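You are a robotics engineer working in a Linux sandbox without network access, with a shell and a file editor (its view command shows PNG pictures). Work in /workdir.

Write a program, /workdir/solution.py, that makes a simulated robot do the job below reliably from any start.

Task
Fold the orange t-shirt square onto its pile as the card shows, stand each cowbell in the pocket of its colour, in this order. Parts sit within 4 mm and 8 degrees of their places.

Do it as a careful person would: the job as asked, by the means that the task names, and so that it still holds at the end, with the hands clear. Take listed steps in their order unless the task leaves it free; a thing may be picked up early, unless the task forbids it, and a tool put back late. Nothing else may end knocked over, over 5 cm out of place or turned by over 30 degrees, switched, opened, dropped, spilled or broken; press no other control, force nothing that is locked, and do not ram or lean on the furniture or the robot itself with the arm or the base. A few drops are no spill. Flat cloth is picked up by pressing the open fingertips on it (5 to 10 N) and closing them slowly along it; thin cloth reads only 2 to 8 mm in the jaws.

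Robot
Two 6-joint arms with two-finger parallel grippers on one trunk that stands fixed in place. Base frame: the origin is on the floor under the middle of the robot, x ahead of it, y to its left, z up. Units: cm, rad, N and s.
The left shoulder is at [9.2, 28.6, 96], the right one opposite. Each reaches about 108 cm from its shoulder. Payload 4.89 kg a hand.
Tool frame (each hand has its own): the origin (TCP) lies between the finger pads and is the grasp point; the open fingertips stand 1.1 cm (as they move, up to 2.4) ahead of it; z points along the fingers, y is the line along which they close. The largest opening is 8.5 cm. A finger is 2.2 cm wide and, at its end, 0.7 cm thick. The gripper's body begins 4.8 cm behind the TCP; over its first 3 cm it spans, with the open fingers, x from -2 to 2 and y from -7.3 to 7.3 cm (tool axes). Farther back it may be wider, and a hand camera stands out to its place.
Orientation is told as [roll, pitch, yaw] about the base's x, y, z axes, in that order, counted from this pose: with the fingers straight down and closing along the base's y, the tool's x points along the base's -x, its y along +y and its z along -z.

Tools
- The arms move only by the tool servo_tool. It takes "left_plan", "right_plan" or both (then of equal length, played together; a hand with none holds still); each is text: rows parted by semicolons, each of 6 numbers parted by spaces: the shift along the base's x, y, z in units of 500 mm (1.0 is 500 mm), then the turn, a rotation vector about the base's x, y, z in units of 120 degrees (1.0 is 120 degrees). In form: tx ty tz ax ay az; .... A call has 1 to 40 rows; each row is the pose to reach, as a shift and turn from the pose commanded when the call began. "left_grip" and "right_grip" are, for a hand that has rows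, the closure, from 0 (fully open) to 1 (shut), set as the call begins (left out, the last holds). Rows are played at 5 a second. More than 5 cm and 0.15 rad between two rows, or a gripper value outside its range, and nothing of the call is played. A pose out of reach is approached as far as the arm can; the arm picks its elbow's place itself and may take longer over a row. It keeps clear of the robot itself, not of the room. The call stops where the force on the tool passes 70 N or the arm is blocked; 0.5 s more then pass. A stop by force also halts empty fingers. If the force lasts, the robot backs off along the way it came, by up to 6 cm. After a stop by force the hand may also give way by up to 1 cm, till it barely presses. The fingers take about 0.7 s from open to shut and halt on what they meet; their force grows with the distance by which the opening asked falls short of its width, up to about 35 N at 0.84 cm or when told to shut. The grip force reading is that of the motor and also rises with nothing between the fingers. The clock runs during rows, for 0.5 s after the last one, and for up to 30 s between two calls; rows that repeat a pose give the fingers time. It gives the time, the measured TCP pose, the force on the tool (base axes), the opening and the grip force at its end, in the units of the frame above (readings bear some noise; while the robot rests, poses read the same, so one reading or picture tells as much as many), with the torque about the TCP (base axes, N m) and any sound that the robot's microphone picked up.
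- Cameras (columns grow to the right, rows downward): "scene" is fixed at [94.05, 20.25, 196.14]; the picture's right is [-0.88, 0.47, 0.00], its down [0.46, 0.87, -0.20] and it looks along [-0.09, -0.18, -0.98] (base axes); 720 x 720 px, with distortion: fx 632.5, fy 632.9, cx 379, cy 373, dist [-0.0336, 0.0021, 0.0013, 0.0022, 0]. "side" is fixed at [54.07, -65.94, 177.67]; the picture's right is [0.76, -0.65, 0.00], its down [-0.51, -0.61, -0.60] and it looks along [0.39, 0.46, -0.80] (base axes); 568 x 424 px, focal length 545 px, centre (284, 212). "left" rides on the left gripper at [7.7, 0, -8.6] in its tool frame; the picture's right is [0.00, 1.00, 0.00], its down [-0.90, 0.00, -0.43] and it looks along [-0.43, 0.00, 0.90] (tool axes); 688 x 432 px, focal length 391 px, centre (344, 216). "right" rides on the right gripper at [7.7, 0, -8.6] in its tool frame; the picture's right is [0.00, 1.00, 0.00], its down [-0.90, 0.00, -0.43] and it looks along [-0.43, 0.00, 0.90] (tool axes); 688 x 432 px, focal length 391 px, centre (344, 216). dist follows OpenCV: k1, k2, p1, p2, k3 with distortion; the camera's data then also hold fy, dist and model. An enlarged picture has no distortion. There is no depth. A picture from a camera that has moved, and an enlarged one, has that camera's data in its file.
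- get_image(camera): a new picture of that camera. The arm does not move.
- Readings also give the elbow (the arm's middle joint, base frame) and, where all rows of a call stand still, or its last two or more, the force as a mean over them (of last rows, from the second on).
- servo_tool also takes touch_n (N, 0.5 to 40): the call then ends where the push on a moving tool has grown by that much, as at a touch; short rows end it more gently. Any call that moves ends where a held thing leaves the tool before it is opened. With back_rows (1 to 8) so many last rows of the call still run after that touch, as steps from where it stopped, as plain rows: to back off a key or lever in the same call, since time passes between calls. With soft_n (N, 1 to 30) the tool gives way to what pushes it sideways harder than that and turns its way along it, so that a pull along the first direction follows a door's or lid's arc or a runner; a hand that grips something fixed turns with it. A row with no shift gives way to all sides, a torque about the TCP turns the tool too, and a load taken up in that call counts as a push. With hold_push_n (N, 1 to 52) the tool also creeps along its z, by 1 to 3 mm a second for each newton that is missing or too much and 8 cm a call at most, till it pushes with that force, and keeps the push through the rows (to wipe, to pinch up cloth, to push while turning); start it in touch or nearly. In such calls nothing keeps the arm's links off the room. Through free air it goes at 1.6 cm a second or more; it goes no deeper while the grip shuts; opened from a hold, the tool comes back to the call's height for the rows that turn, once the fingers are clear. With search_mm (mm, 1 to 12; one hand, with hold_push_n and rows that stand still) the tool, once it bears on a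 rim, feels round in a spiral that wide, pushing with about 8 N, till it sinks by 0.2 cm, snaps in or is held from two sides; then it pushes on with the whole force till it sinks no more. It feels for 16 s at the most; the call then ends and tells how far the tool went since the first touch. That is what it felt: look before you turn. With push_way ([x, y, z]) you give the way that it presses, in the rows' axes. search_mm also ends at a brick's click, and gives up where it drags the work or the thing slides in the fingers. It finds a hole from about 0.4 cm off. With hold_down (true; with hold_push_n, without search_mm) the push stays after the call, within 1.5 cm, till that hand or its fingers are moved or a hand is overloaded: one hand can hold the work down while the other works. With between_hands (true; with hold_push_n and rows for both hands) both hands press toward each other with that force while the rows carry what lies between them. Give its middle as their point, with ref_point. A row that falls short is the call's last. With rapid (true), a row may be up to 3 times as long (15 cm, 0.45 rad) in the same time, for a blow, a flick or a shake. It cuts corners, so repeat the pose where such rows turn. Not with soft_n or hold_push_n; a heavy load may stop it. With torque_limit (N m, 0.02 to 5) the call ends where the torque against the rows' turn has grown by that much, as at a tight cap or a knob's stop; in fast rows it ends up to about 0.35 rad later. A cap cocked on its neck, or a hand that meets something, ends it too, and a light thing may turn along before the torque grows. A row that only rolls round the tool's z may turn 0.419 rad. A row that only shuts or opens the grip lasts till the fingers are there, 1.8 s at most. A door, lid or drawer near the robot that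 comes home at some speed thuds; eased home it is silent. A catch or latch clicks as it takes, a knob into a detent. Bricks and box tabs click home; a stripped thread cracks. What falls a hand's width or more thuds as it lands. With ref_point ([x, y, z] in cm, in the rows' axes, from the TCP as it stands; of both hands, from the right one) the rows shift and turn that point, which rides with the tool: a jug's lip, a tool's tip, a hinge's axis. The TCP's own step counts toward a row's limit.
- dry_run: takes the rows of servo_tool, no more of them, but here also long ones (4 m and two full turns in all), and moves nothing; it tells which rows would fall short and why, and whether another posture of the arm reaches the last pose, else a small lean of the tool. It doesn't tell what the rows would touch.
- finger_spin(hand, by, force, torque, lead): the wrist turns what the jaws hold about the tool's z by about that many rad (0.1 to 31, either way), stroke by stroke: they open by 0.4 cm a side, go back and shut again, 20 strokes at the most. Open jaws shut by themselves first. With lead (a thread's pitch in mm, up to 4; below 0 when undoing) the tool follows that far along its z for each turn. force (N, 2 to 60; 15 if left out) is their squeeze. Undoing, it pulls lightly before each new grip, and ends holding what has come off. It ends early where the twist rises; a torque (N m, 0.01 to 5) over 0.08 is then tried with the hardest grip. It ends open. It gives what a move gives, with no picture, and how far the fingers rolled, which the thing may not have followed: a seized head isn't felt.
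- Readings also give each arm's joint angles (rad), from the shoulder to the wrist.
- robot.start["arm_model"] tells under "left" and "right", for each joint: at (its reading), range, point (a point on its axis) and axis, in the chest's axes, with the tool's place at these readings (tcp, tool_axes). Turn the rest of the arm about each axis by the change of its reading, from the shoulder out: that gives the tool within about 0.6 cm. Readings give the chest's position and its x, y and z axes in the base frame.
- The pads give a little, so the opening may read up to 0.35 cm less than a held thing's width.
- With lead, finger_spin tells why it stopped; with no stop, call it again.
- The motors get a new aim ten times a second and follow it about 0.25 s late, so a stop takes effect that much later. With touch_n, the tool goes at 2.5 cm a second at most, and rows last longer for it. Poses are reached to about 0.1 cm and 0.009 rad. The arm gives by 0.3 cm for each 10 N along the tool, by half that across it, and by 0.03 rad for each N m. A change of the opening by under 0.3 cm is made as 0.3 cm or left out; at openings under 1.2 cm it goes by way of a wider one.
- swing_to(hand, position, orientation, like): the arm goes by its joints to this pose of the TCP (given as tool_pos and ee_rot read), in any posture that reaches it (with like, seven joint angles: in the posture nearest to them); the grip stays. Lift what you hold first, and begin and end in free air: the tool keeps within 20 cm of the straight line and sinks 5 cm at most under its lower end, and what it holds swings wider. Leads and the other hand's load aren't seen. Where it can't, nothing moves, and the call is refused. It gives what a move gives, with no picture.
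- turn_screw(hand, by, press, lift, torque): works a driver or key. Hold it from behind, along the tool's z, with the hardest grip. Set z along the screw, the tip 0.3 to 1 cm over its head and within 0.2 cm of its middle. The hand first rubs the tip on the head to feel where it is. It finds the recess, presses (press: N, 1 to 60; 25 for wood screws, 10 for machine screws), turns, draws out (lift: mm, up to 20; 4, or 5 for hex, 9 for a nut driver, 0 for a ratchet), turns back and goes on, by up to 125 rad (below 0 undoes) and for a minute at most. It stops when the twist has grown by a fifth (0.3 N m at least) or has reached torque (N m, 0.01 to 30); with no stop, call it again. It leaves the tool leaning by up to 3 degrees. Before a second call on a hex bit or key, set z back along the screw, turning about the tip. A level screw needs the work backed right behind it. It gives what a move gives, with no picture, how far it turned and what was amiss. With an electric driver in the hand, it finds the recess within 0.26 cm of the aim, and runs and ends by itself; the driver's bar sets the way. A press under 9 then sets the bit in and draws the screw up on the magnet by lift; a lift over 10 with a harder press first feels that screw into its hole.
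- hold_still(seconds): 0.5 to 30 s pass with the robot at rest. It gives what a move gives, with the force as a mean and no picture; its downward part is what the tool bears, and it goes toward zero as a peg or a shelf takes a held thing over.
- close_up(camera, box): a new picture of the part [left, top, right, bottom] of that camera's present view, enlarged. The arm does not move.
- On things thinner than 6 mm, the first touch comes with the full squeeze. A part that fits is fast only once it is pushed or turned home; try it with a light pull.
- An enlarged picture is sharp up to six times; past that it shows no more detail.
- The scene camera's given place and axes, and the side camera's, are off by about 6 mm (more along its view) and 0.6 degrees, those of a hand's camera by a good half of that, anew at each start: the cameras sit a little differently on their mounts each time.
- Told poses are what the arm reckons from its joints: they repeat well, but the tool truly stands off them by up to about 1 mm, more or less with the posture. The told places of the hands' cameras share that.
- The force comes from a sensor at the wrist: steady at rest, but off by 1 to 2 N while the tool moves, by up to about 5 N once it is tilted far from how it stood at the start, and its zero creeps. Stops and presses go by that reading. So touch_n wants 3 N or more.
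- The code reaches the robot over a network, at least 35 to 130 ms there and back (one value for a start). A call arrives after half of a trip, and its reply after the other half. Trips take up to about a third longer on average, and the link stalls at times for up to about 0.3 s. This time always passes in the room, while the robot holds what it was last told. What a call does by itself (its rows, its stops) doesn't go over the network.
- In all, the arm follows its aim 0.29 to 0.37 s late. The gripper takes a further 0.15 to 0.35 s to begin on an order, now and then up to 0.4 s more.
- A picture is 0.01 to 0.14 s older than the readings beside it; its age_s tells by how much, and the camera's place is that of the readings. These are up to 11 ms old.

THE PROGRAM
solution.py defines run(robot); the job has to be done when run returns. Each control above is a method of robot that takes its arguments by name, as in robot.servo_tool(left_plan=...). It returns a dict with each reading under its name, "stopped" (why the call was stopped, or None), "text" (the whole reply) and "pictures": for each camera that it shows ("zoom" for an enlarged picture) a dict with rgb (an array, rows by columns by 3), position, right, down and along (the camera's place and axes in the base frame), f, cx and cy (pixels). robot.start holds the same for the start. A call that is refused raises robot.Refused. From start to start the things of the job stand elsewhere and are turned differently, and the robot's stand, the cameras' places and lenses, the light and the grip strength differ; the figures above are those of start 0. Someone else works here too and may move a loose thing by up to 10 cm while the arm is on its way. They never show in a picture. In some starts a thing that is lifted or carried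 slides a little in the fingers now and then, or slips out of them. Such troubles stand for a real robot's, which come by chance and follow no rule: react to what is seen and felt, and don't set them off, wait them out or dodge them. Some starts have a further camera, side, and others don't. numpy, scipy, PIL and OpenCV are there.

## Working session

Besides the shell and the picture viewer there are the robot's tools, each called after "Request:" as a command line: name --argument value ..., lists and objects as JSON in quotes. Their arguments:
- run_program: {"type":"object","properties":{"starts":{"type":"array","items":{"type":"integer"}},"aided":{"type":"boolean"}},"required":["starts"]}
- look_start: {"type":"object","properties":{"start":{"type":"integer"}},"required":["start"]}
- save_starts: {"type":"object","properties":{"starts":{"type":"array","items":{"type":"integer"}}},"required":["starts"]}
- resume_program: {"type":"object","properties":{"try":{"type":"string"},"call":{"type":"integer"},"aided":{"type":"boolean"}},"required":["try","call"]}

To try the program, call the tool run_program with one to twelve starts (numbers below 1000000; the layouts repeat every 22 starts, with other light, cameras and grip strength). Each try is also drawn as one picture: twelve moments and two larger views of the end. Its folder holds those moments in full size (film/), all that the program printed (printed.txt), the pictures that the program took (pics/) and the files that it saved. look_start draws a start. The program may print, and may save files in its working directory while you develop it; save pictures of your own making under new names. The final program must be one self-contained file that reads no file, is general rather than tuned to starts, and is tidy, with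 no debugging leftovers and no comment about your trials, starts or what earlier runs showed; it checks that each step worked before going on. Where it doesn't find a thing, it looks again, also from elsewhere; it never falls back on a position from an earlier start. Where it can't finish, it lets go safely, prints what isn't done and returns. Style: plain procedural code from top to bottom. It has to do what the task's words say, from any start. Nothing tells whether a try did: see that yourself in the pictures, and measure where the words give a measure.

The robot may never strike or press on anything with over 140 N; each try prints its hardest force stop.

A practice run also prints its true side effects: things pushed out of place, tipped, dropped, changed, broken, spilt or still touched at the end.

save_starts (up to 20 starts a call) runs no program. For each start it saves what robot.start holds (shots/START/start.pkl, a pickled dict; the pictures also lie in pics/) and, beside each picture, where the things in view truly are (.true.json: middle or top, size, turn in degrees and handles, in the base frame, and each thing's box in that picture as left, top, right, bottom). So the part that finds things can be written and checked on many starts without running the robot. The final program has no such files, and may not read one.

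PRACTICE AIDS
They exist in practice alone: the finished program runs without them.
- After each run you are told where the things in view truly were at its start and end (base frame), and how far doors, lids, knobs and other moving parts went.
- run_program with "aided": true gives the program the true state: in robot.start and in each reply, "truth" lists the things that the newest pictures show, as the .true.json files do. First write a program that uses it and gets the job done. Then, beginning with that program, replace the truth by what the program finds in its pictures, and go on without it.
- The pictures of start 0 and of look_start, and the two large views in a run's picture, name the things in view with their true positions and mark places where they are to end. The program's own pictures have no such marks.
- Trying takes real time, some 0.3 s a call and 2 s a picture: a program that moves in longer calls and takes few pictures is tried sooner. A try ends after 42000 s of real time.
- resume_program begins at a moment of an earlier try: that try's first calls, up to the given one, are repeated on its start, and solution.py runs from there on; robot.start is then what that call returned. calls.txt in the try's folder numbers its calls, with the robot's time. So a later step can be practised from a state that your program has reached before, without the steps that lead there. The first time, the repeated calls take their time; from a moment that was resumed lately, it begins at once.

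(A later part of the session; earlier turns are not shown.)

```bash
cd /workdir; cat src/e_shirt.py
```

```text
# ---------------------------------------------------------------- pinching cloth

def level_grips(hand, tips, turn):
    """Ways to get the fingertips to a place, the cheapest first: leaned so that both stay about level, swung round if need be."""
    level, outward = bearing(np.cross(turn[:, 1], UP)), bearing(tips - state["shoulder"][hand])
    ways = []
    for swing, lean, tilt in itertools.product(range(-75, 76, 15), range(-72, 73, 6), (0, 6)):
        option = leaning(tilt, outward) @ about_z(swing) @ leaning(lean, level) @ turn
        if lean_of(option) < 50 and reaches(hand, tips_at(tips, tips[2], option), 1.3):
            ways.append((abs(swing) + abs(lean) / 2 + 3 * tilt + max(0, lean_of(option) - max(25, lean_of(turn))), option))
    return sorted(ways, key=lambda way: way[0])[:40]


def pinch_poses(grasps, widths):
    """The poses nearest to the wished-for grasps that the arms reach without meeting each other, or None."""
    choices = itertools.product(*(level_grips(hand, *grasp) for hand, grasp in grasps.items()))
    for choice in sorted(choices, key=lambda ways: sum(way[0] for way in ways)):
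        poses = {hand: tips_at(tips, tips[2] + 0.011 * lean_of(turn), turn, widths[hand])
                 for (hand, (tips, _)), (_, turn) in zip(grasps.items(), choice)}
        if least_gap([poses, {hand: raised(pose, 11) for hand, pose in poses.items()}]) > 3.1:
            return poses
    return None


def pinch(grasps, widths):
    """Presses open fingertips on the cloth and shuts them. A grasp is the point on the cloth and the hand's turn."""
    widths = dict(zip(grasps, widths))
    poses = pinch_poses(grasps, widths)
    if poses is None:
        raise Trouble("the shirt lies out of reach")
    travel({hand: shifted(pose, UP * 6) for hand, pose in poses.items()}, widths, hold=2)
    free = {hand: push_up(hand) for hand in poses}
    move_through([{hand: shifted(pose, UP * 1.5) for hand, pose in poses.items()}, poses], step=3, hold=2)
    for last in (False, False, False, True):
        lack = {hand: 7.0 - (push_up(hand) - free[hand]) for hand in poses}
        poses = {hand: shifted(pose, -UP * 0.03 * lack[hand]) for hand, pose in poses.items()}
        if last or max(lack.values()) < 5.5:
            break
        move_through([poses], hold=2)
    play({hand: [backed(pose, (tips_ahead(0) - tips_ahead(widths[hand])) * share) for share in (0.25, 0.5, 0.75, 1)]
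          for hand, pose in poses.items()}, dict.fromkeys(poses, 0.0))
    if max(opening(hand) for hand in poses) > 0.9:
        set_fingers(dict.fromkeys(poses, 0.0))
    if holds_cloth(poses):
        return True
    let_go(poses)
    return False


def holds_cloth(hands):
    return min(opening(hand) for hand in hands) >= 0.1


def let_go(hands, width=3.0):
    """Opens the fingers a little and draws them off the cloth."""
    play({hand: [shifted(state["aim"][hand], UP * 0.06 * row) for row in (1, 2, 3)] for hand in hands}, dict.fromkeys(hands, width))
    move_through([{hand: shifted(backed(state["aim"][hand], 4), UP * rise) for hand in hands} for rise in (2, 8)])


def draw_cloth(stations, step, hold=1):
    """Carries the held cloth through stations. If it is lost on the way, the hands take the rest back and let go."""
    start = {hand: state["aim"][hand] for hand in stations[0]}
    if move_through(stations, step=step, hold=hold) and holds_cloth(start):
        return True
    passed = np.argmin([sum(np.linalg.norm(station[hand][0] - state["aim"][hand][0]) for hand in start) for station in stations])
    move_through([*stations[:passed][::-1], {hand: shifted(pose, UP) for hand, pose in start.items()}], step=step)
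    let_go(start)
    return False


def fold_over(ends, flips, step=3.0, flatness=0.5):
    """Carries the held cloth in an arch to these points and lets go. The hands tip over with it, as far as they have room."""
    def arch(hand, flip):
        start, turn = tips_of(state["aim"][hand]), state["aim"][hand][1]
        way = ends[hand] - start
        while flip > 0 and lean_of(leaning(flip, bearing(-way)) @ turn) > 48:
            flip -= 3
        return [tips_at(start + way * share, start[2] + way[2] * share + 0.3 * (1 - share)
                        + 0.35 * np.linalg.norm(way) * abs(np.sin(np.pi * share)) ** flatness, leaning(flip * share, bearing(-way)) @ turn)
                for share in (0.04, 0.12, 0.25, 0.5, 0.75, 0.88, 0.96, 1.0)]

    options = [[dict(zip(ends, pair)) for pair in zip(*map(arch, ends, np.multiply(flips, shares)))]
               for shares in ((1, 1), (1, 0.5), (0.5, 1), (1, 0), (0, 1), (0, 0))]
    if not draw_cloth(max(options, key=lambda stations: min(4.0, least_gap(stations[3:]))), step):
        return False
    let_go(ends)
    return True


def press_and_slide(place, shift, height, force):
    """Presses one hand's open fingertips on cloth of about this height and slides it along the table."""
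    for lean, hand in itertools.product(range(0, 52, 3), HANDS[::-1]):
        outward = bearing(place + shift / 2 - state["shoulder"][hand][:2])
        start, turn = place - 2 * heading(outward), grip_turn(outward, lean)
        if all(reaches(hand, tips_at(end, height, turn, OPEN)) for end in (start, start + shift)):
            break
    else:
        raise Trouble("the cloth lies out of reach")
    travel({hand: tips_at(start, height + 3, turn, OPEN)}, {hand: OPEN})
    if not move(hand, [tips_at(start, 0, turn, OPEN)], step=0.5, touch_n=6):
        here = state["aim"][hand]
        slid = shifted(here, np.append(shift + 0.4 * unit(shift), 0))
        move(hand, [here] * 6 + [slid], step=1.8, hold=1, hold_push_n=force, push_way=[0, 0, -1])
    move(hand, [shifted(state["aim"][hand], UP * 8)], step=2)


# ---------------------------------------------------------------- the folding frame
# The shirt is folded in a frame of its own, given as origin and axes: x runs in from the table's edge, and y along
# that edge from the shirt's middle toward its hem. The frame is a mirrored one where the hem lies to the right.

def hands_in(frame):
    """The hand on the hem's side and the hand on the collar's side."""
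    return HANDS if np.linalg.det(frame[1]) > 0 else HANDS[::-1]


def table_point(frame, x, y, height=0.0):
    return frame[0] + frame[1] @ (x, y, height)


def placed(frame, pair):
    """A pair of poses in a folding frame, that on the hem's side first, as the hands' poses in the table's frame."""
    return {hand: (table_point(frame, *position), frame[1] @ turn * (1, np.linalg.det(frame[1]), 1))
            for hand, (position, turn) in zip(hands_in(frame), pair)}


def turned(yaw, forward=0.0, left=0.0):
    """Fingers closing across the bearing yaw, leaned to the left and then away from the table's edge."""
    return leaning(forward, 0) @ leaning(left, 90) @ grip_turn(yaw)


def look_at_shirt(frame, middle, half, height, distance=50):
    """The shirt's outline in a frame; it is sought from higher up and by the other hand if need be."""
    middle = table_point(frame, *middle)[:2]
    hand = nearer_hand(middle)
    for hand, more in ((hand, 0), (hand, 8), (HANDS[hand == "left"], 4)):
        outline = shirt_outline(look(middle, distance + more, 12, bearing(frame[1][:, 0]), hand), middle, half + 2 * more, height)
        if outline is not None:
            return (outline - frame[0][:2]) @ frame[1][:2, :2]
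    raise Trouble("the shirt cannot be found")


def check_size(outline, least, most, stage):
    size = np.ptp(outline, axis=0)
    if np.any(size < least) or np.any(size > most):
        raise Trouble("the shirt has not come to lie " + stage)


def edge_line(outline, axis, sign, low, high):
    """The straight line along one side of an outline, as its coordinate on an axis by the other coordinate."""
    marks = np.arange(low, high, 0.5)
    near = np.abs(outline[:, 1 - axis] - marks[:, None]) < 0.3
    kept = near.any(1)
    if kept.sum() < 6:
        raise Trouble("the shirt doesn't lie as it should")
    values = sign * np.where(near, sign * outline[:, axis], -np.inf).max(1)
    for _ in range(3):
        line = np.poly1d(np.polyfit(marks[kept], values[kept], 1))
        misses = np.abs(values - line(marks))
        kept = misses < max(0.3, np.percentile(misses[kept], 85))
    return line


def extreme(outline, toward):
    """The middle of the part of an outline that lies farthest toward a bearing."""
    ahead = outline @ heading(toward)
    return outline[ahead > ahead.max() - 0.4].mean(0)


# ---------------------------------------------------------------- folding

TUNE = {"depth": 3.3, "over": 3.5, "tip": 40, "slack": 1.3, "first tip": 10, "collar": -0.4, "flap": 0.8, "side": 0.0}


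def see_heap():
    """The outline of the loose shirt, seen from right above it."""
    for _ in range(3):
        middle = state["heap"].mean(0)
        heap = shirt_outline(look(middle, 38, 8, hand="right"), middle, 25, 0.8)
        if heap is None:
            survey_cloth()
            continue
        state["heap"] = heap
        if np.linalg.norm(heap.mean(0) - middle) < 6:
            return heap
    raise Trouble("the shirt cannot be found")


def spread_shirt(frame, handy):
    """Lifts the heap by a sleeve and the other shoulder, and draws it over the table's edge so that it lies open.

    A heap that lies beyond an arm's reach is first slid to the handy place.
    """
    def both(x, height, half, forward, inward=10):
        return placed(frame, [tips_at((x, side * half), height, turned(-90 * side, forward, -inward * side)) for side in (1, -1)])

    axis = None
    for _ in range(5):
        heap = see_heap()
        axis = heap_axis(heap) if axis is None else axis
        sleeve, shoulder = heap_ends(heap, axis)
        across = bearing(shoulder - sleeve)
        grasps = {"left": ((*sleeve, 0.1) + about_z(across) @ (2.2, -2.1, 0), grip_turn(across - 3.5, 15)),
                  "right": ((*shoulder, 0.15) + about_z(across) @ (-1.3, 1.0, 0), grip_turn(across + 138.5, 15))}
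        if pinch_poses(grasps, dict.fromkeys(HANDS, 5.0)) is None:
            shift = handy - heap.mean(0)
            press_and_slide(heap.mean(0), shift, 5.0, 8)
            state["heap"] = heap + shift
        elif pinch(grasps, (5.0, 5.0)) and draw_cloth([
                {hand: shifted(state["aim"][hand], UP * 18) for hand in HANDS}, both(8, 34, 22, 0, 20), both(-6, 32, 22, 0), both(-5, 24, 22, 0),
                both(12, 16, 22, 0), both(29, 11, 22, 20), both(29, 8, 21, 25), both(22, 1, 20, 25)], 4.2, 0):
            let_go(HANDS, 3.5)
            del state["heap"]
            return
    raise Trouble("the shirt cannot be picked up")


def lay_face_down(frame, front):
    """Lifts the shirt by one side, lays it face down along the table's edge and folds that side in, at x = front."""
    def held(pair):
        """A hand whose wrist would roll too far on the way holds the cloth the other way round."""
        return {hand: (position, turn @ about_z(180 * (abs(wrap(bearing(-frame[1][:, 1]) - bearing(frame[0] - state["shoulder"][hand]))) > 135)))
                for hand, (position, turn) in placed(frame, pair).items()}

    def both(beyond, height, forward):
        """Both hands at this height; at beyond = 0 the crease lies in its place."""
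        return held([tips_at((front + beyond - flap, 1 + half * side), height, turned(-90, forward)) for flap, side in zip(flaps, (1, -1))])

    for attempt in range(3):
        outline = look_at_shirt(frame, (18, 0), 30, 0.4)
        check_size(outline, (22, 38), (46, 54), "spread out")
        out = (outline[:, 1].max() + outline[:, 1].min()) / 2 + 0.6 * np.linalg.det(frame[1]) + 13.2
        hem = extreme(outline[outline[:, 0] < outline[:, 0].min() + 9], 135) + (1.4 + 0.3 * attempt, -0.7 - 0.3 * attempt)
        shoulder = np.array([edge_line(outline, 0, 1, out - 3, out + 2)(out) - 1.8 - 0.4 * attempt, out])
        flaps, half = np.array([4.9, 3.5]) + TUNE["flap"], 19.5
        if not pinch(held([((*hem, 0.05), grip_turn(0, 33)), ((*shoulder, -0.05), grip_turn(0, 12))]), (3.5, 4.5)):
            continue
        stations = [{hand: shifted(state["aim"][hand], UP * 10) for hand in HANDS}]
        for share, height, spread in ((0.25, 23, 15), (0.6, 36, 16.5), (1.0, 44, 17)):
            middle = (hem + shoulder) / 2 * (1 - share) + np.array([18, 1]) * share
            apart, turn = spread * heading(180 - 90 * share), grip_turn(-90 * share)
            stations.append(held([tips_at(middle + apart, height, leaning(25 * (1 - share), 0) @ turn),
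                                  tips_at(middle - apart, height, leaning(20 * (1 - share), 45) @ turn)]))
        if not draw_cloth(stations + [both(15.6, 44, 0), both(37.6, 43, 55)], 4.1, 2):
            continue
        half += np.clip((4.0 - tension()) / 8, -1.3, 0.4)
        stations = [both(*station) for station in ((37.6, 43, 55), (38.6, 34.5, 55), (21.6, 17, 45), (4, 4, 45), (0, 1.3, 45))]
        ends = [table_point(frame, front + flaps[0], half - 0.3, 1.3), table_point(frame, front + flaps[1], 1 - half, 1.3)]
        if draw_cloth(stations, 4.1, 0) and fold_over(dict(zip(hands_in(frame), ends)), (85, 85), 2.0):
            return
    raise Trouble("the spread shirt cannot be picked up")


def fold_far_side(frame):
    """Folds the far side and its sleeve in, by the hem's corner and the sleeve's tip."""
    for attempt in range(3):
        outline = look_at_shirt(frame, (18, 0), 30, 0.4)
        check_size(outline, (25, 39), (40, 51), "face down with one side folded in")
        collar, hem = outline[:, 1].min(), outline[:, 1].max()
        near = edge_line(outline, 0, -1, collar + 9, hem - 3)
        side = edge_line(outline, 0, 1, hem - 14, hem - 4.5)(hem - 2.5)
        hem = edge_line(outline, 1, 1, side - 13, side - 1.5)
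        inset = 0.75 + 0.4 * attempt
        corner, tip = np.array([side - inset, hem(side - 1) - 1.3]), extreme(outline, 0) - (inset, 0)
        grasps = placed(frame, [((*corner, 0.0), grip_turn(-90)), ((*tip, -0.05), grip_turn(90))])
        if not pinch(grasps, (3.5, 3.5)):
            continue
        ends = {}
        for hand, place in zip(grasps, (corner, tip)):
            closing = frame[1][:, :2].T @ state["aim"][hand][1][:, 1]
            held = place - 1.75 * closing * np.sign(closing[0]) - (0.5 * abs(closing[1]), 0)
            x = 2 * (near(held[1]) + FOLDED[1] - 0.8) - held[0] - 0.6
            ends[hand] = table_point(frame, x, held[1] + (place is corner) * (hem(x) - hem(side - 1)) / 2, 1.4)
        if fold_over(ends, (45, 45)):
            return
    raise Trouble("the shirt's far side cannot be picked up")


def fold_in_half(frame):
    """Brings collar and hem together with the collar on top, which turns the print up."""
    def strain(pair):
        """How badly the way to the hem suits the arms when the hands take the collar's corners in this order."""
        stations = [placed(frame, [tips_at((x, y + shift), 0, turn) for (x, y, _), turn in pair]) for shift in (0, 20, 40)]
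        return max(extra_lean(hand, station[hand]) for station in stations for hand in HANDS) + 8 * max(0, 4 - least_gap(stations))

    for attempt in range(4):
        outline = look_at_shirt(frame, (13, 0), 28, 0.6, 46)
        check_size(outline, (14, 39), (24, 51), "in a strip")
        collar, hem = outline[:, 1].min(), outline[:, 1].max()
        near, far = edge_line(outline, 0, -1, collar + 9, hem - 3), edge_line(outline, 0, 1, collar + 16, hem - 3)
        middle, width = (near + far) / 2, 4.2 + 0.3 * attempt
        corners = [((x, outline[np.abs(outline[:, 0] - x) < 1.1, 1].min() - 0.7 + width / 2, 0.1), leaning(7, 90) @ grip_turn(0, lean))
                   for x, lean in ((far(collar + 3) - 1.9, 8), (near(collar + 3) + 2.6 + 0.3 * attempt, 38))]
        pair = min(corners, corners[::-1], key=strain)
        if not pinch(placed(frame, pair), (width, width)):
            continue
        ends = {}
        for hand, ((x, y, _), _) in zip(hands_in(frame), pair):
            end = hem - TUNE["collar"] - (y + width / 2 - collar)
            ends[hand] = table_point(frame, x + middle(end) - middle(y), end, 2.4)
        if fold_over(ends, (42, 42), flatness=0.8):
            return
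    raise Trouble("the shirt's collar cannot be picked up")


# ---------------------------------------------------------------- onto the pile

def find_pile():
    for distance in (42, 54):
        middle = state["pile"][0]
        pile = pile_rectangle(look(middle, distance, 8, hand="right"), middle, PILE_HEIGHT)
        if pile is not None:
            state["pile"] = pile
            if np.linalg.norm(pile[0] - middle) < 5:
                return
    if pile is None:
        raise Trouble("the pile cannot be found")


def fetch_pile(goal):
    for _ in range(3):
        if np.linalg.norm(goal - state["pile"][0]) < 1.5:
            return
        press_and_slide(state["pile"][0], goal - state["pile"][0], PILE_HEIGHT, 18)
        state["pile"] = goal, *state["pile"][1:]
        find_pile()
    if np.linalg.norm(goal - state["pile"][0]) > 4.0:
        raise Trouble("the pile does not slide to where it should")


def push_stroke(goal):
    """A hand and its poses for pushing the pile toward a goal, by the side that suits best, or None if none can be reached."""
    middle, yaw, half = state["pile"]
    way = goal - middle
    for side in sorted((0, 90, -90), key=lambda side: abs(wrap(bearing(way) - yaw - side)) + 30 * (side == 0))[:2]:
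        inward, (depth, breadth) = yaw + side, half[::-1] if side else half
        slant = np.clip(wrap(bearing(way) - inward), -28, 28)
        shift = way @ heading(inward + slant) * heading(inward + slant)
        aside = np.clip(depth * np.tan(np.radians(slant)), 6 - breadth, breadth - 6)
        contact = middle - (depth + 1.5) * heading(inward) - aside * heading(inward + 90)
        places = [contact - 4 * heading(inward), contact, contact + shift, contact + shift - 3 * heading(inward)]
        for swing, lean, hand in itertools.product((0, 5), (38, 45), HANDS[::-1]):
            turn = leaning(swing, bearing(contact - state["shoulder"][hand][:2])) @ grip_turn(inward, lean)
            poses = [tips_at(place, 1.0 + 0.08 * swing, turn, OPEN) for place in places]
            if way @ heading(inward) > 1.0 and all(reaches(hand, pose, 0.8) for pose in poses):
                return hand, poses
    return None


def push_pile_back(goal):
    """Pushes the pile by the side of its lowest shirt, so that the loose one on top rides along undisturbed."""
    for _ in range(4):
        stroke = push_stroke(goal)
        if stroke is None or np.linalg.norm(goal - state["pile"][0]) < 2.2:
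            break
        hand, poses = stroke
        travel({hand: shifted(poses[0], UP * 3)}, {hand: OPEN})
        move(hand, poses, step=1.3)
        state["pile"] = state["pile"][0] + (poses[2][0] - poses[1][0])[:2], *state["pile"][1:]
        state["pile"] = rectangle_of(stack_outline(), state["pile"][1])[0], *state["pile"][1:]
    if np.linalg.norm(goal - state["pile"][0]) > 4.5:
        print("Not done: the pile is not back in its place.")


def holding(grips, lying, ahead, height, tip_over):
    """Both hands with the folded shirt. The grips are places and turns in the frame of a shirt that lies so."""
    middle, yaw = lying[:2]
    return {hand: tips_at(middle + about_z(yaw)[:2, :2] @ (place + (ahead, 0)), height, leaning(tip_over, yaw) @ about_z(yaw) @ turn)
            for hand, (place, turn) in grips.items()}


def way_to_pile(grips, packet, pile):
    """The stations that take the folded shirt up by its fold and round, and those that lay it on the pile, open end first."""
    length = packet[2][0] - np.mean([place[0] for place, _ in grips.values()])
    clear, tip_over = PILE_HEIGHT + length + 2.5, TUNE["tip"]
    pile = pile[0] - TUNE["side"] * heading(pile[1] + 90), pile[1]
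    lift = [holding(grips, packet, *station) for station in ((0, 3, 5), (2, 10, 0), (4, clear, 0))]
    for share in (0.25, 0.5, 0.75, 1.0):
        lying = packet[0] + (pile[0] - packet[0]) * share, packet[1] + wrap(pile[1] - packet[1]) * share
        lift.append(holding(grips, lying, 4 + (length + TUNE["over"] - 4) * share ** 2, clear, tip_over * share ** 2))
    lay = [holding(grips, pile, ahead, PILE_HEIGHT + height, tip_over) for ahead, height in (
        (length + TUNE["over"], length), (length + TUNE["over"] - 2, length - 3), (0.5 * length + 1, 0.5 * length - 0.5), (2.5, 3.2), (-TUNE["slack"], 1.9))]
    return lift, lay


def choose_grips(places, packet, pile):
    """The strain on the arms, and the grips at these places on the fold, for the hands' leans that suit the way best."""
    def stations(grips):
        lift, lay = way_to_pile(grips, packet, pile)
        return [holding(grips, packet, -2, 0.3, 8), *lift[2::2], lay[-1], {hand: backed(pose, 4) for hand, pose in lay[-1].items()}]

    def strain(hand, grip):
        poses = [station[hand] for station in stations({hand: grip})]
        rolls = np.array([posture(hand, pose)[1] for pose in poses])
        twisted = np.abs(rolls).max() > 160 or np.abs(np.diff(rolls)).max() > 120
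        return 99 * twisted + sum(max(0, 1.5 - posture(hand, pose)[0]) for pose in poses) + lean_of(grip[1]) / 40

    options = []
    for hand, place in places.items():
        grips = [(place, leaning(lean, -90 * SIDE[hand]) @ grip_turn(yaw)) for lean in (-10, 0, 12, 24, 36) for yaw in (90, -90)]
        options.append([(strain(hand, grip), grip) for grip in grips])
    best = (np.inf,)
    for (left_strain, left), (right_strain, right) in sorted(itertools.product(*options), key=lambda pair: pair[0][0] + pair[1][0]):
        if left_strain + right_strain < best[0]:
            grips = {"left": left, "right": right}
            best = min(best, (left_strain + right_strain + 4 * max(0, 4.2 - least_gap(stations(grips))), grips), key=lambda way: way[0])
    return best


def pile_berth(packet):
    """The place to which the pile is slid, clear of the folded shirt, for both hands to reach it."""
    home, yaw, half = state["pile"]
    room = packet[0] - 2 * heading(packet[1]), packet[1], packet[2] + (3.2, 2.0)
    nearest = np.array([max(packet[0][0] - 24, -1.5 - box(np.zeros(2), yaw, half, 0)[:, 0].min()), home[1]])
    while to_rectangle(slab(nearest + (0, 0.5), yaw, half, 0)[:, :2], *room).min() > 0 and nearest[1] < packet[0][1]:
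        nearest += (0, 0.5)
    places = {hand: np.array([3.3 - packet[2][0], (packet[2][1] - 2.2) * side]) for hand, side in SIDE.items()}
    berths = np.linspace(nearest, home, 9)
    strains = np.array([choose_grips(places, packet, (berth, yaw))[0] for berth in berths])
    return berths[strains < strains.min() + 0.4][-1]


def see_packet(middle, yaw):
    """Notes the folded shirt's rectangle, and returns its outline in that: x points to the collar."""
    outline = look_at_shirt((np.zeros(3), np.eye(3)), middle, 20, 1.0, 42)
    middle, yaw, _ = state["packet"] = rectangle_of(outline, yaw)
    outline = (outline - middle) @ about_z(yaw)[:2, :2]
    check_size(outline, FOLDED - 4, FOLDED + 6, "folded in half")
    return outline


def lift_onto_pile():
    """Pinches the folded shirt at both ends of its fold, lifts it so that it hangs, and lays it on the pile."""
    for attempt in range(3):
        outline = see_packet(*state["packet"][:2])
        packet, depth = state["packet"], TUNE["depth"] + 0.5 * attempt
        fold = edge_line(outline, 0, -1, 3 - packet[2][1], packet[2][1] - 3)
        places = {}
        for hand, side in SIDE.items():
            across = edge_line(outline, 1, side, fold(0) + 2, fold(0) + 9)(fold(0) + 3) - 2.2 * side
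            places[hand] = np.array([fold(across) + depth, across])
        grips, width = choose_grips(places, packet, state["pile"])[1], depth + 0.8
        if pinch({hand: (tips_of(pose), pose[1]) for hand, pose in holding(grips, packet, -width / 2, 0.15, TUNE["first tip"]).items()}, (width, width)):
            lift, lay = way_to_pile(grips, packet, state["pile"])
            if draw_cloth(lift, 2.6, 3) and draw_cloth(lay, 1.6):
                let_go(HANDS)
                del state["packet"]
                return
    raise Trouble("the folded shirt cannot be lifted onto its pile")


def stack_outline():
    """The outline of the pile with the shirt on it."""
    middle = state["pile"][0]
    for distance in (42, 54):
        view = plan_view(look(middle, distance, 8, hand="right"), middle, 30, PILE_HEIGHT + 0.5, 5)
        parts = blobs(opened(cloth_mask(view), 7), 200 * 25)
        if parts:
            return outline_of(view, parts[0])
    raise Trouble("the pile cannot be found")


def overhang():
    """How far the shirt stands out beyond the pile's own edges: at the collar, the left, the fold and the right."""
    middle, yaw, half = state["pile"]
    local = (stack_outline() - middle) @ about_z(yaw)[:2, :2]
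    return np.concatenate([local.max(0) - half, -local.min(0) - half])


def put_on_pile(frame):
    """Fetches the pile to where both hands reach it, lays the folded shirt on it and pushes it back."""
    see_packet(table_point(frame, 12, 10)[:2], bearing(frame[1][:, 1]))
    find_pile()
    home = state["pile"][0]
    fetch_pile(pile_berth(state["packet"]))
    lift_onto_pile()
    out = overhang().max()
    push_pile_back(home)
    if out > 2.5:
        print("Not done well: the shirt stands out over its pile by %.1f cm." % out)
```

```bash
cd /workdir; cat src/b_see.py; cat src/x_full.py src/x_log.py src/z_dev.py
```

```text
# ---------------------------------------------------------------- pictures

def in_table_frame(picture, camera):
    """A picture's data in the table's frame. A hand's camera is placed by what it saw of its fingers."""
    shot = dict(picture, camera=camera, position=state["axes"].T @ (picture["position"] - state["origin"]))
    for name in ("right", "down", "along"):
        shot[name] = state["axes"].T @ picture[name]
    if camera in state["mount"]:
        position, turn = measured(camera)
        shot["position"] = position + turn @ state["mount"][camera]
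    return shot


def take(camera):
    """A new picture from a hand. Its first ones also calibrate that camera."""
    picture = state["robot"].get_image(camera=camera)["pictures"][camera]
    if camera not in state["mount"] and opening(camera) > OPEN - 0.2:
        note_mount(camera, picture)
    if camera not in state["tint"]:
        note_tint(in_table_frame(picture, camera), (30, -60), (28, 58))
    return in_table_frame(picture, camera)


def pixels(shot, points):
    """Where points fall in a picture, as column and row."""
    ray = points - shot["position"]
    depth = np.maximum(ray @ shot["along"], 1e-3)
    x, y = np.clip(ray @ shot["right"] / depth, -3, 3), np.clip(ray @ shot["down"] / depth, -3, 3)
    if shot.get("dist") is not None:
        k1, k2, p1, p2, k3 = shot["dist"]
        r2 = x * x + y * y
        gain = 1 + k1 * r2 + k2 * r2 ** 2 + k3 * r2 ** 3
        x, y = x * gain + 2 * p1 * x * y + p2 * (r2 + 2 * x * x), y * gain + p1 * (r2 + 2 * y * y) + 2 * p2 * x * y
    return np.stack([shot["f"] * x + shot["cx"] - 0.5, shot.get("fy", shot["f"]) * y + shot["cy"] - 0.5], -1)


def plan_view(shot, middle, half, height=0.0, scale=6):
    """A picture redrawn as a map of the plane at this height; x runs down the rows, y along the columns."""
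    half = np.broadcast_to(half, 2)
    axes = [middle[i] - half[i] + np.arange(int(2 * half[i] * scale) + 1) / scale for i in (0, 1)]
    places = np.stack(np.meshgrid(*axes, indexing="ij"), -1)
    where = pixels(shot, np.dstack([places, np.full(places.shape[:2], height)])).astype(np.float32)
    clear = np.ones(shot["rgb"].shape[:2], np.uint8)
    if shot["camera"] in HANDS:
        for side in (-1, 1):
            fingers = np.array([(0.28, 0.25), (0.32, 0.13), (0.44, 0.13), (0.72, 0.38), (1.0, 0.44), (1.0, 0.6), (0.42, 0.6)])
            cv2.fillPoly(clear, [(fingers * (side, 1) * shot["f"] + (shot["cx"], shot["cy"])).astype(np.int32)], 0)
    rgb = cv2.remap(cv2.GaussianBlur(shot["rgb"], (0, 0), 0.8), where, None, cv2.INTER_LINEAR)
    logs = np.log(rgb.astype(np.float32) + 3)
    eye = shot["position"]
    return {"rgb": rgb, "places": places, "scale": scale, "light": logs.mean(-1),
            "behind": eye[:2] + (places - eye[:2]) * eye[2] / (eye[2] - height),
            "seen": cv2.remap(clear, where, None, cv2.INTER_NEAREST) > 0,
            "chroma": logs[..., ::2] - logs[..., 1:2] - state["tint"].get(shot["camera"], 0.0)}


def note_tint(shot, middle, half):
    """Takes the table top, the bluest large thing in view, as a camera's colour reference."""
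    state["tint"].pop(shot["camera"], None)
    view = plan_view(shot, middle, half, scale=2)
    chroma = view["chroma"][view["seen"] & (view["light"] > np.log(45))]
    if len(chroma) < 100:
        raise Trouble("the table is not in view")
    blueness = 2 * chroma[:, 1] - chroma[:, 0]
    low, high = np.percentile(blueness, [85, 96])
    tint = np.median(chroma[(blueness >= low) & (blueness <= high)], 0)
    state["tint"][shot["camera"]] = np.median(chroma[np.linalg.norm(chroma - tint, axis=1) < 0.15], 0)


def opened(mask, size):
    disc = cv2.getStructuringElement(cv2.MORPH_ELLIPSE, (int(size) | 1, int(size) | 1))
    return cv2.morphologyEx(mask.astype(np.uint8), cv2.MORPH_OPEN, disc) > 0


def grown(mask, size):
    disc = cv2.getStructuringElement(cv2.MORPH_ELLIPSE, (int(size) | 1, int(size) | 1))
    return cv2.dilate(mask.astype(np.uint8), disc) > 0


def blobs(mask, least):
    """The connected parts of a mask with at least so many pixels, largest first."""
    _, labels, stats, _ = cv2.connectedComponentsWithStats(mask.astype(np.uint8))
    return [labels == i + 1 for i in np.argsort(-stats[1:, 4]) if stats[i + 1, 4] >= least]


def edge_field(shot):
    """For each pixel the edge's strength (0 to 1) and its direction, as a vector at twice the angle."""
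    if "edges" not in shot:
        logs = np.log(cv2.GaussianBlur(shot["rgb"].astype(np.float32), (0, 0), 1.1) + 12)
        light = logs.mean(-1, keepdims=True)
        channels = light + 2.0 * (logs - light)
        dx, dy = (cv2.Sobel(channels, -1, *order) / 8 for order in ((1, 0), (0, 1)))
        field = np.dstack([(dy * dy - dx * dx).mean(-1), (-2 * dx * dy).mean(-1)])
        strength = np.linalg.norm(field, axis=-1, keepdims=True) ** 0.5 + 1e-6
        shot["edges"] = field / strength / (strength + 0.05)
    return shot["edges"]


def edge_match(shot, outline, shifts):
    """How well an outline, under each of the shifts, lies on the picture's edges."""
    ends = pixels(shot, outline)
    run = (ends[:, 1] - ends[:, 0]) @ (1, 1j)
    way = run ** 2 / (np.abs(run) ** 2 + 1e-9)
    weight = np.abs(run) * np.all((ends[:, 0] > 0) & (ends[:, 0] < shot["rgb"].shape[1::-1]), 1)
    weight /= max(weight.sum(), 0.4 * np.abs(run).sum())
    found = cv2.remap(edge_field(shot), pixels(shot, outline.mean(1) + shifts[:, None]).astype(np.float32), None, cv2.INTER_LINEAR)
    return found[..., 0] @ (way.real * weight) + found[..., 1] @ (way.imag * weight)


def grid(span, step, dimensions=2):
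    marks = np.arange(-round(span / step), round(span / step) + 1) * step
    return np.stack(np.meshgrid(*[marks] * dimensions, *[[0.0]] * (3 - dimensions)), -1).reshape(-1, 3)


def best_fit(shot, outline_at, place, yaws, span, step):
    """The score, place and yaw at which an outline fits best, searched first widely and then finely."""
    best = (-1.0, place, 0.0)
    for _ in range(3):
        shifts = grid(span, step)
        for yaw in yaws:
            scores = edge_match(shot, outline_at(place, yaw), shifts)
            if scores.max() > best[0]:
                best = scores.max(), place + shifts[np.argmax(scores), :2], yaw
        score, place, yaw = best
        span, step, yaws = step, step / 2.5, yaw + (yaws[1] - yaws[0]) * np.array([-0.8, -0.4, 0, 0.4, 0.8])
        best = (-1.0, place, yaw)
    return score, place, yaw


def note_mount(hand, picture):
    """Finds where a hand's camera really sits, from the edges of the open fingers in its picture."""
    turn = state["axes"] @ measured(hand)[1]
    shot = dict(picture, position=CAMERA_MOUNT, **{name: turn.T @ picture[name] for name in ("right", "down", "along")})
    lines = ([(1.1, 4.44, 1.0), (1.1, 4.44, -2.65)], [(1.1, 4.96, 1.0), (1.1, 4.96, -2.65), (1.1, 4.44, -2.65)],
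             [(1.1, 4.96, 1.1), (1.1, 4.26, 1.1)], [(-1.0, 4.26, 0.6), (-1.0, 4.26, -1.85)],
             [(0.8, 4.26, 1.02), (-0.7, 4.26, 1.02)])
    outline = np.vstack([pieces(np.multiply(line, (1, side, 1))) for line in lines for side in (-1, 1)])
    shift = np.zeros(3)
    for span, step in ((1.2, 0.1), (0.14, 0.02)):
        shifts = shift + grid(span, step, 3)
        scores = edge_match(shot, outline, shifts)
        shift = shifts[np.argmax(scores)]
    if scores.max() > 0.5:
        state["mount"][hand] = CAMERA_MOUNT - shift


def look_pose(hand, place, distance, slant=15.0, yaw=None):
    """A pose whose camera sees the place from this distance, in the picture's free upper half."""
    if yaw is None:
        yaw = bearing(place - state["shoulder"][hand][:2])
    for slant in np.arange(slant, 60, 3):
        turn = grip_turn(yaw, slant - 17)
        eye = np.array([*(place - distance * np.sin(np.radians(slant)) * heading(yaw)),
                        distance * np.cos(np.radians(slant))])
        pose = eye - turn @ CAMERA_MOUNT, turn
        if posture(hand, pose)[0] > 1.5:
            break
    return pose


def look(place, distance, slant=15.0, yaw=None, hand=None):
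    """A picture of a place, by default from the nearer hand; the other hand gets out of the way."""
    place = np.asarray(place, float)
    hand = hand or nearer_hand(place)
    travel({hand: look_pose(hand, place, distance, slant, yaw)}, {hand: OPEN})
    return take(hand)


# ---------------------------------------------------------------- the table

def top_and_rim(view):
    """The table's blue top, and whatever is as warm in colour as its wooden rim."""
    top = view["seen"] & (np.linalg.norm(view["chroma"], axis=-1) < 0.2) & (view["light"] > np.log(30))
    return opened(top, 1.5 * view["scale"]), view["seen"] & (view["chroma"][..., 0] > 0.3)


def table_edge(view, axis):
    """Where the table's front edge (axis 0) or left end (axis 1) lies, and how many cm of it show."""
    top, rim = top_and_rim(view)
    inward, gap = (1, -1)[axis], round(0.6 * view["scale"])
    counts = (np.roll(top, -inward * gap, axis) & np.roll(rim, inward * gap, axis)).sum(1 - axis)
    counts[:gap + 1] = counts[-gap - 1:] = 0
    best = np.argmax(counts)
    near = slice(max(best - 2 * gap, 0), best + 2 * gap + 1)
    offsets = view["places"].mean(1 - axis)[near, axis]
    return np.average(offsets, weights=counts[near] + 1e-6) - inward * TABLE_RIM, counts[best] / view["scale"]


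def set_frame(corner, angle):
    state["origin"], state["axes"] = np.array([*corner, TABLE_TOP]), about_z(angle)
    state["shoulder"] = {hand: state["axes"].T @ ((6.0, 42.0 * SIDE[hand], 96.0) - state["origin"]) for hand in HANDS}
    state["aim"] = {hand: measured(hand) for hand in HANDS}


def shift_frame(shift):
    set_frame((state["origin"] + state["axes"] @ (*shift, 0))[:2], bearing(state["axes"][:, 0]))


def find_table(picture):
    """Sets the frame roughly, from the scene camera's picture. Tells whether the table's corner was found."""
    set_frame((0.0, 0.0), 0.0)
    shot = in_table_frame(picture, "scene")
    note_tint(shot, (85, -15), (55, 75))
    view = plan_view(shot, (90, -15), (75, 115), scale=3)
    top, rim = top_and_rim(view)
    edges = view["places"][grown(top, 3) & ~top & grown(rim, 5)]

    def sharpness(angle):
        return sum(np.sum(np.histogram(edges @ heading(angle + turn), np.arange(-220, 220, 0.7))[0] ** 2.0)
                   for turn in (0, 90))

    angle = max(np.arange(0, 90, 0.25), key=sharpness)
    spread = view["places"][blobs(top, 1)[0]]
    set_frame((0.0, 0.0), min(angle, angle - 90, key=lambda depth: np.std(spread @ heading(depth))))
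    view = plan_view(in_table_frame(picture, "scene"), (45, -10), (75, 110), scale=4)
    (front, front_length), (end, end_length) = table_edge(view, 0), table_edge(view, 1)
    shift_frame((front, end))
    return front_length > 30 and end_length > 11


VAR = {}
def peek(place, yaw, hand=None, distance=36, slant=58):
    DEV['tag'] = 'peek'
    try: look(place, distance, slant, yaw, hand)
    except Trouble: log('peek failed')
    DEV['tag'] = None
def after(name, fn):
    f = globals()[name]
    def wrapped(*a): r = f(*a); fn(r, *a); return r
    globals()[name] = wrapped
def snap(*cams):
    DEV['tag'] = 'snap'
    for c in cams:
        if c in state['robot'].start['pictures']: take(c)
    DEV['tag'] = None
def in_(name): return name in [f.name for f in traceback.extract_stack()]
after('draw_cloth', lambda r, *a: in_('lift_onto_pile') and snap('scene', 'side'))
after('put_on_pile', lambda r, frame: peek(state['pile'][0], None, 'right', 34, 50))
run_core = run
def run(robot):
    TUNE.update(VAR.get(which(), {}))
    try: run_core(Proxy(robot))
    except Exception: log(traceback.format_exc())
    log('END', pile_truth(), shirt_truth())

def wrap_log(name, show):
    f = globals()[name]
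    def wrapped(*a, **k):
        r = f(*a, **k)
        try: show(r, *a, **k)
        except Exception as e: log('showfail', name, repr(e))
        return r
    globals()[name] = wrapped
def tb(c):
    try: return true(c + ' cowbell')
    except KeyError: return np.full(3, np.nan), 0, 0
wrap_log('survey', lambda r, *a: log('SURVEY board', state['board'][0], state['board'][1], *['%s%s%s' % (c[:3], np.round(bell_place(p), 1).tolist(), '' if stands(p) else ' LYING%d' % rest_of(p)) for c, p in state['bells'].items()], 'seated', len(state['seated'])))
wrap_log('choose_workplace', lambda r: log('WORKPLACE', r[0][0], np.linalg.det(r[0][1]), r[1], 'pile', *state['pile'], TUNE))
wrap_log('carry_bell', lambda r, c, *a, **k: log('CARRIED', c, r, k))
wrap_log('lower_bell', lambda r, *a: log('LOWER', r))
wrap_log('pick_bell', lambda r, c, g: log('PICK', c, None if r is None else (r[0], round(lean_of(r[1][1])), r[2], np.round(bell_place(r[3]), 1).tolist())))
def show_held(r, shot, hand, exp):
    if r is None: return log('HELD none')
    c = min(COLOURS, key=lambda c: np.linalg.norm(tb(c)[0] - r[0] - 2.9 * UP)); t = tb(c); R = measured(hand)[1]
    log('HELD', c, 'fit-exp', (r[0] - exp[0]) @ R, 'swing', np.degrees(Rotation.from_matrix(R.T @ r[1] @ exp[1].T @ R).as_rotvec()[1]), 'true-exp', (t[0] - exp[0] - 2.9 * exp[1][:, 2]) @ R, 'tilt', t[2],
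        'true-fit', (t[0] - r[0] - 2.9 * r[1][:, 2]) @ R, 'board true-fit', (true('prize board')[0][:2] - state['board'][0]) @ R[:2] if 'prize board' in DEV['truth'] else '')
wrap_log('held_bell', show_held)
wrap_log('check_pockets', lambda r: log('CHECK', r, sorted(state['seated'])))

def shirt_truth():
    t = DEV['truth'].get('orange t-shirt')
    return '' if t is None else str({k: np.round(tf(v) if np.ndim(v) == 1 and len(v) == 3 and k != 'size' else [tf(q) for q in v] if np.ndim(v) == 2 else v, 1).tolist() for k, v in t.items() if k not in ('name', 'box') and not isinstance(v, (str, dict))})
def shirt_size():
    t = DEV['truth'].get('orange t-shirt')
    return '' if t is None else str(t.get('size'))
def pile_truth():
    return ' '.join('%s %s %.0f' % (n, np.round(true(n)[0], 1).tolist(), wrap(true(n)[1] + 90, 180)) for n in ('pile0', 'pile1') if n in DEV['truth'])
def keep_marks(r, grasps, widths):
    if r and DEV['shots']: DEV['shots'][-1].setdefault('marks', []).extend([(h, np.array(grasps[h][0])[:2], r[h][1], widths[h]) for h in r]); pickle.dump(DEV['shots'], open('shots.pkl', 'wb'))
wrap_log('pinch_poses', keep_marks)
wrap_log('pinch', lambda r, grasps, widths: log('PINCH', callers(), r, *['%s %s lean %.0f w%.2f' % (h[0], np.round(g[0], 1).tolist(), lean_of(state['aim'][h][1]), opening(h)) for h, g in grasps.items()]))
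def keep_outline(r, *a, **k):
    DEV['shots'][-1]['outline'] = r; DEV['shots'][-1]['args'] = a[1:]; pickle.dump(DEV['shots'], open('shots.pkl', 'wb'))
wrap_log('shirt_outline', keep_outline)
wrap_log('look_at_shirt', lambda r, *a, **k: log('SHIRT', callers(), 'x', r[:, 0].min(), r[:, 0].max(), 'y', r[:, 1].min(), r[:, 1].max(), 'area', cv2.contourArea(r.astype(np.float32)), 'rect', *rectangle_of(r), 'TRUE', shirt_size()))
wrap_log('find_pile', lambda r, *a: log('PILE', *state['pile'], pile_truth()))
wrap_log('overhang', lambda r: log('OVERHANG', r, pile_truth(), shirt_truth()))
wrap_log('fetch_pile', lambda r, goal: log('FETCHED', goal, *state['pile'], pile_truth()))
wrap_log('push_pile_back', lambda r, goal: log('PUSHED', goal, *state['pile'], pile_truth(), shirt_truth()))
wrap_log('stack_outline', lambda r: log('STACK', *rectangle_of(r, state['pile'][1]), pile_truth()))
wrap_log('examine_bell', lambda r, c, p: log('EXAMINED', c, bell_place(r), 'rest', rest_of(r), 'floor', floor_of(r), 'true', *tb(c)))
wrap_log('free_bell', lambda r, c, *a: log('FREE', c, r))
wrap_log('see_packet', lambda r, *a: log('PACKET', *state['packet']))
wrap_log('pile_berth', lambda r, *a: log('BERTH', r))
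wrap_log('choose_grips', lambda r, *a: 'lift_onto_pile' in [f.name for f in traceback.extract_stack()] and log('GRIPS', r[0], *['%s %s lean %d cam %d' % (h[0], np.round(p, 1).tolist(), lean_of(t) * -np.sign(t[1, 2]) * SIDE[h], bearing(t[:, 0])) for h, (p, t) in r[1].items()]))
wrap_log('tension', lambda r: log('TENSION', r))
wrap_log('drag_bell', lambda r, c: log('DRAGBELL', c, r))
wrap_log('set_aside', lambda r, c, *a: log('ASIDE', c, r))

# ================================================================ dev only
import os, sys, time, pickle, traceback, builtins
LOG = open('log.txt', 'a')
DEV = {'n': 0, 't0': time.time(), 'shots': [], 'truth': {}, 'img': 0}
def log(*a):
    LOG.write(' '.join(str(np.round(x, 2).tolist()) if isinstance(x, (np.ndarray, float, np.floating)) else str(x) for x in a) + '\n'); LOG.flush()
def print(*a):
    log('PRINT', *a); builtins.print(*a)
def which(): return int(os.getcwd().split('start')[-1].split('_')[0])
def callers():
    f = sys._getframe(2); out = []
    while f:
        n = f.f_code.co_name
        if n in ('run', 'run_core'): break
        if n not in ('call', 'play', 'move', 'move_through', '<genexpr>', '<dictcomp>', '<listcomp>', '<lambda>', 'take', 'take_core', 'wrapped'): out.append(n)
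        f = f.f_back
    return '<'.join(out[:3])
def note_truth(r):
    t = r.get('truth')
    if t:
        if isinstance(t, dict): t = t['things']
        DEV['last_truth'] = t
        for x in t:
            n = x['name']
            if 'folded' in n: n = 'pile%d' % (x['centre'][2] > 76)
            DEV['truth'][n] = x
def tf(p): return (state['axes'].T @ (np.array([p[0], p[1], p[2] if len(p) > 2 else 74.]) - state['origin']))
def true(name):
    t = DEV['truth'][name]; return tf(t['centre']), t.get('yaw', 0) - bearing(state['axes'][:, 0]), t.get('tilt', 0)
class Proxy:
    def __init__(s, r): s.r = r; s.start = r.start; s.Refused = r.Refused; note_truth(r.start)
    def __getattr__(s, name):
        def call(**k):
            try: r = getattr(s.r, name)(**k)
            except s.r.Refused as e:
                log('REFUSED', callers(), str(e)[:300])
                if 'push_way' not in k: raise
                del k['push_way']; r = getattr(s.r, name)(**k)
            DEV['n'] += 1; note_truth(r)
            if name in ('servo_tool', 'hold_still'):
                keep = state['reply']; state['reply'] = r
                hs = [h for h in HANDS if h + '_plan' in k] or HANDS
                extra = [l[:140] for l in r['text'].splitlines() if any(w in l for w in ('reach', 'clear', 'short', 'sound', 'body', 'heard'))]
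                log('%03d' % DEV['n'], callers(), 't=%.1f' % r['time'], 'real=%d' % (time.time() - DEV['t0']), ('STOP ' + str(r['stopped'])[:50]) if r['stopped'] else '', extra or '',
                    *['| %s %s F%s w%.2f g%.0f' % (h[0], np.round(tips_of(measured(h), min(8.5, max(0, opening(h)))), 1).tolist(), np.round(r[h + '_contact_force'], 1).tolist(), opening(h), r[h + '_finger_force']) for h in hs])
                state['reply'] = keep
            return r
        return call
take_core = take
def take(camera, *a, **k):
    shot = take_core(camera, *a, **k) if camera in HANDS else in_table_frame(state['robot'].get_image(camera=camera)['pictures'][camera], camera); DEV['shot'] = shot
    DEV['shots'].append(dict(n=DEV['n'], by=callers(), tag=DEV.get('tag'), shot={k: v for k, v in shot.items() if k != 'rgb'}, truth=dict(DEV['truth']), origin=state['origin'], axes=state['axes'],
                             tint=dict(state['tint']), mount=dict(state['mount']), reply={k: v for k, v in state['reply'].items() if k not in ('pictures', 'truth', 'text')}))
    pickle.dump(DEV['shots'], open('shots.pkl', 'wb'))
    return shot
def draw(name, view, marks=(), lines=()):
    o = view['rgb'].copy(); p0 = view['places'][0, 0]; sc = view['scale']
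    P = lambda q: (int(round((q[1] - p0[1]) * sc)), int(round((q[0] - p0[0]) * sc)))
    for L in lines:
        cv2.polylines(o, [np.array([P(q) for q in L], np.int32)], True, (0, 255, 0), 1)
    for q in marks: cv2.circle(o, P(q), 3, (255, 0, 255), -1)
    o = np.ascontiguousarray(o[::-1, ::-1]); H, W = o.shape[:2]
    for g in range(-150, 100, 5):
        u, v = W - 1 - P((g, g))[0], H - 1 - P((g, g))[1]
        cv2.line(o, (u, H - 7), (u, H), (255, 255, 255), 1); cv2.line(o, (0, v), (7, v), (255, 255, 255), 1)
        if g % 10 == 0: cv2.putText(o, str(g), (u - 10, H - 10), 0, 0.35, (255, 255, 255), 1); cv2.putText(o, str(g), (9, v + 4), 0, 0.35, (255, 255, 255), 1)
    DEV['img'] += 1; cv2.imwrite('s%02d_%s.jpg' % (DEV['img'], name), o[..., ::-1])
```

```bash
cd /workdir; grep -hE 'body' runs/0{14,15,16,17,18,19,20}*/log.txt | cut -c1-330 | head -30; grep -n -B3 -A6 'body' runs/020_start1686/log.txt | cut -c1-260 | tail -40
```

```text
107 carry_bell<seat_bells<body t=248.4 real=786   | l [14.8, -27.2, 5.7] F[0.5, 0.2, -0.5] w2.37 g22
123 carry_bell<seat_bells<body t=281.4 real=858   | l [14.8, -21.8, 5.8] F[0.3, 0.0, -0.6] w2.37 g23
139 carry_bell<seat_bells<body t=316.7 real=929   | l [14.8, -16.4, 5.7] F[0.1, 0.0, -0.4] w2.37 g23
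153 carry_bell<seat_bells<body t=345.7 real=986   | l [14.7, -5.6, 5.7] F[0.2, -0.2, -0.4] w2.37 g23
191 carry_bell<seat_bells<body t=387.9 real=1120 STOP stopped in row 4 (left hand): the force on the too  | l [13.9, -5.4, 5.2] F[0.6, 0.1, 0.2] w2.16 g23
207 carry_bell<seat_bells<body t=420.2 real=1216   | l [14.7, -5.6, 5.8] F[0.4, -0.1, -0.3] w2.37 g23
245 carry_bell<seat_bells<body t=463.1 real=1358 STOP stopped in row 4 (left hand): the force on the too  | l [14.8, -5.4, 4.1] F[0.3, 0.4, 1.1] w2.32 g23
261 carry_bell<seat_bells<body t=495.4 real=1439   | l [14.7, -5.7, 5.8] F[0.5, 0.0, -0.6] w2.32 g23
    try: body()
  File "solution.py", line 1526, in body
042 draw_cloth<lay_face_down<fold_shirt t=111.1 real=1609  ["right hand out of reach, approached as far as the arm can: row 4 (row 4: the arm would meet the robot's body; short by 0.6 cm and 0.0 rad)"] | l [-3.5, -33.3, 1.3] F[-0.6, -3.4, 1.6] w0.24 g39 | r [-2.1, -73.0, 1.7] F[2.3, 4.8, -2.1] w0.32 g38
290 draw_cloth<lay_face_down<fold_shirt t=650.2 real=4030  ["right hand out of reach, approached as far as the arm can: row 18 (row 18: the arm would meet the robot's body; short by 0.3 cm and 0.0 rad)"] | l [-3.2, -24.0, 1.4] F[-2.0, -6.5, -1.9] w0.29 g35 | r [-1.4, -62.4, 1.5] F[-0.5, 3.9, 1.3] w0.44 g7
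212 travel<pick_bell<carry_bell t=503.1 real=2120  ["left hand out of reach, approached as far as the arm can: row 6 (row 6: the arm would meet the robot's body; short by 0.4 cm and 0.07 rad)"] | l [0.6, -24.5, 18.2] F[-0.3, -1.0, 0.9] w8.52 g0 | r [-54.5, -99.6, 28.3] F[-0.4, 0.7, 0.5] w8.52 g0
213 travel<pick_bell<carry_bell t=508.1 real=2136  ["left hand out of reach, approached as far as the arm can: row 21 (row 21: the arm would meet the robot's body; short by 2.6 cm and 0.105 rad"] | l [3.6, -25.1, 15.1] F[-0.7, -1.1, 1.0] w8.52 g0 | r [-54.5, -99.6, 28.3] F[-0.3, 0.7, 0.7] w8.52 g0
224-210 travel<look<examine_bell t=500.0 real=2107   | l [3.2, -24.3, 18.9] F[-0.7, -0.3, -0.2] w8.52 g0 | r [-54.5, -99.6, 28.3] F[-0.2, 0.6, 0.8] w8.52 g0
225-EXAMINED green [5.27, -24.26] rest 1 floor 0.0 true [5.27, -24.34, 1.1] -87.25 94
226-SURVEY board [15.93, -20.29] 1.2 gol[16.2, -31.1] red[15.9, -20.3] sil[16.0, -25.7] gre[5.3, -24.3] LYING1 blu[42.3, -35.4] seated 3
227:212 travel<pick_bell<carry_bell t=503.1 real=2120  ["left hand out of reach, approached as far as the arm can: row 6 (row 6: the arm would meet the robot's body; short by 0.4 cm and 0.07 rad)"] | l [0.6, -24.5, 18.2] F[-0.3, -1.0, 0.9] w8.52 g0 | r [-54.5,
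228:213 travel<pick_bell<carry_bell t=508.1 real=2136  ["left hand out of reach, approached as far as the arm can: row 21 (row 21: the arm would meet the robot's body; short by 2.6 cm and 0.105 rad"] | l [3.6, -25.1, 15.1] F[-0.7, -1.1, 1.0] w8.52 g0 | r [-54.
229-PRINT Stopped, because an arm cannot get to where it is needed. Not done: standing the cowbells in their pockets.
230-214 travel t=511.2 real=2148   | l [18.1, -27.6, 28.3] F[-0.8, -0.4, 0.0] w8.52 g0 | r [-54.6, -99.6, 28.3] F[-0.1, 0.8, 0.6] w8.52 g0
231-END ('gold', [15.9, -31.2, 4.7], 0) ('silver', [16.0, -25.9, 4.7], 0) ('red', [15.7, -20.6, 4.7], 0) ('green', [5.3, -24.3, 1.1], 94) ('blue', [42.1, -35.6, 2.9], 0)
```

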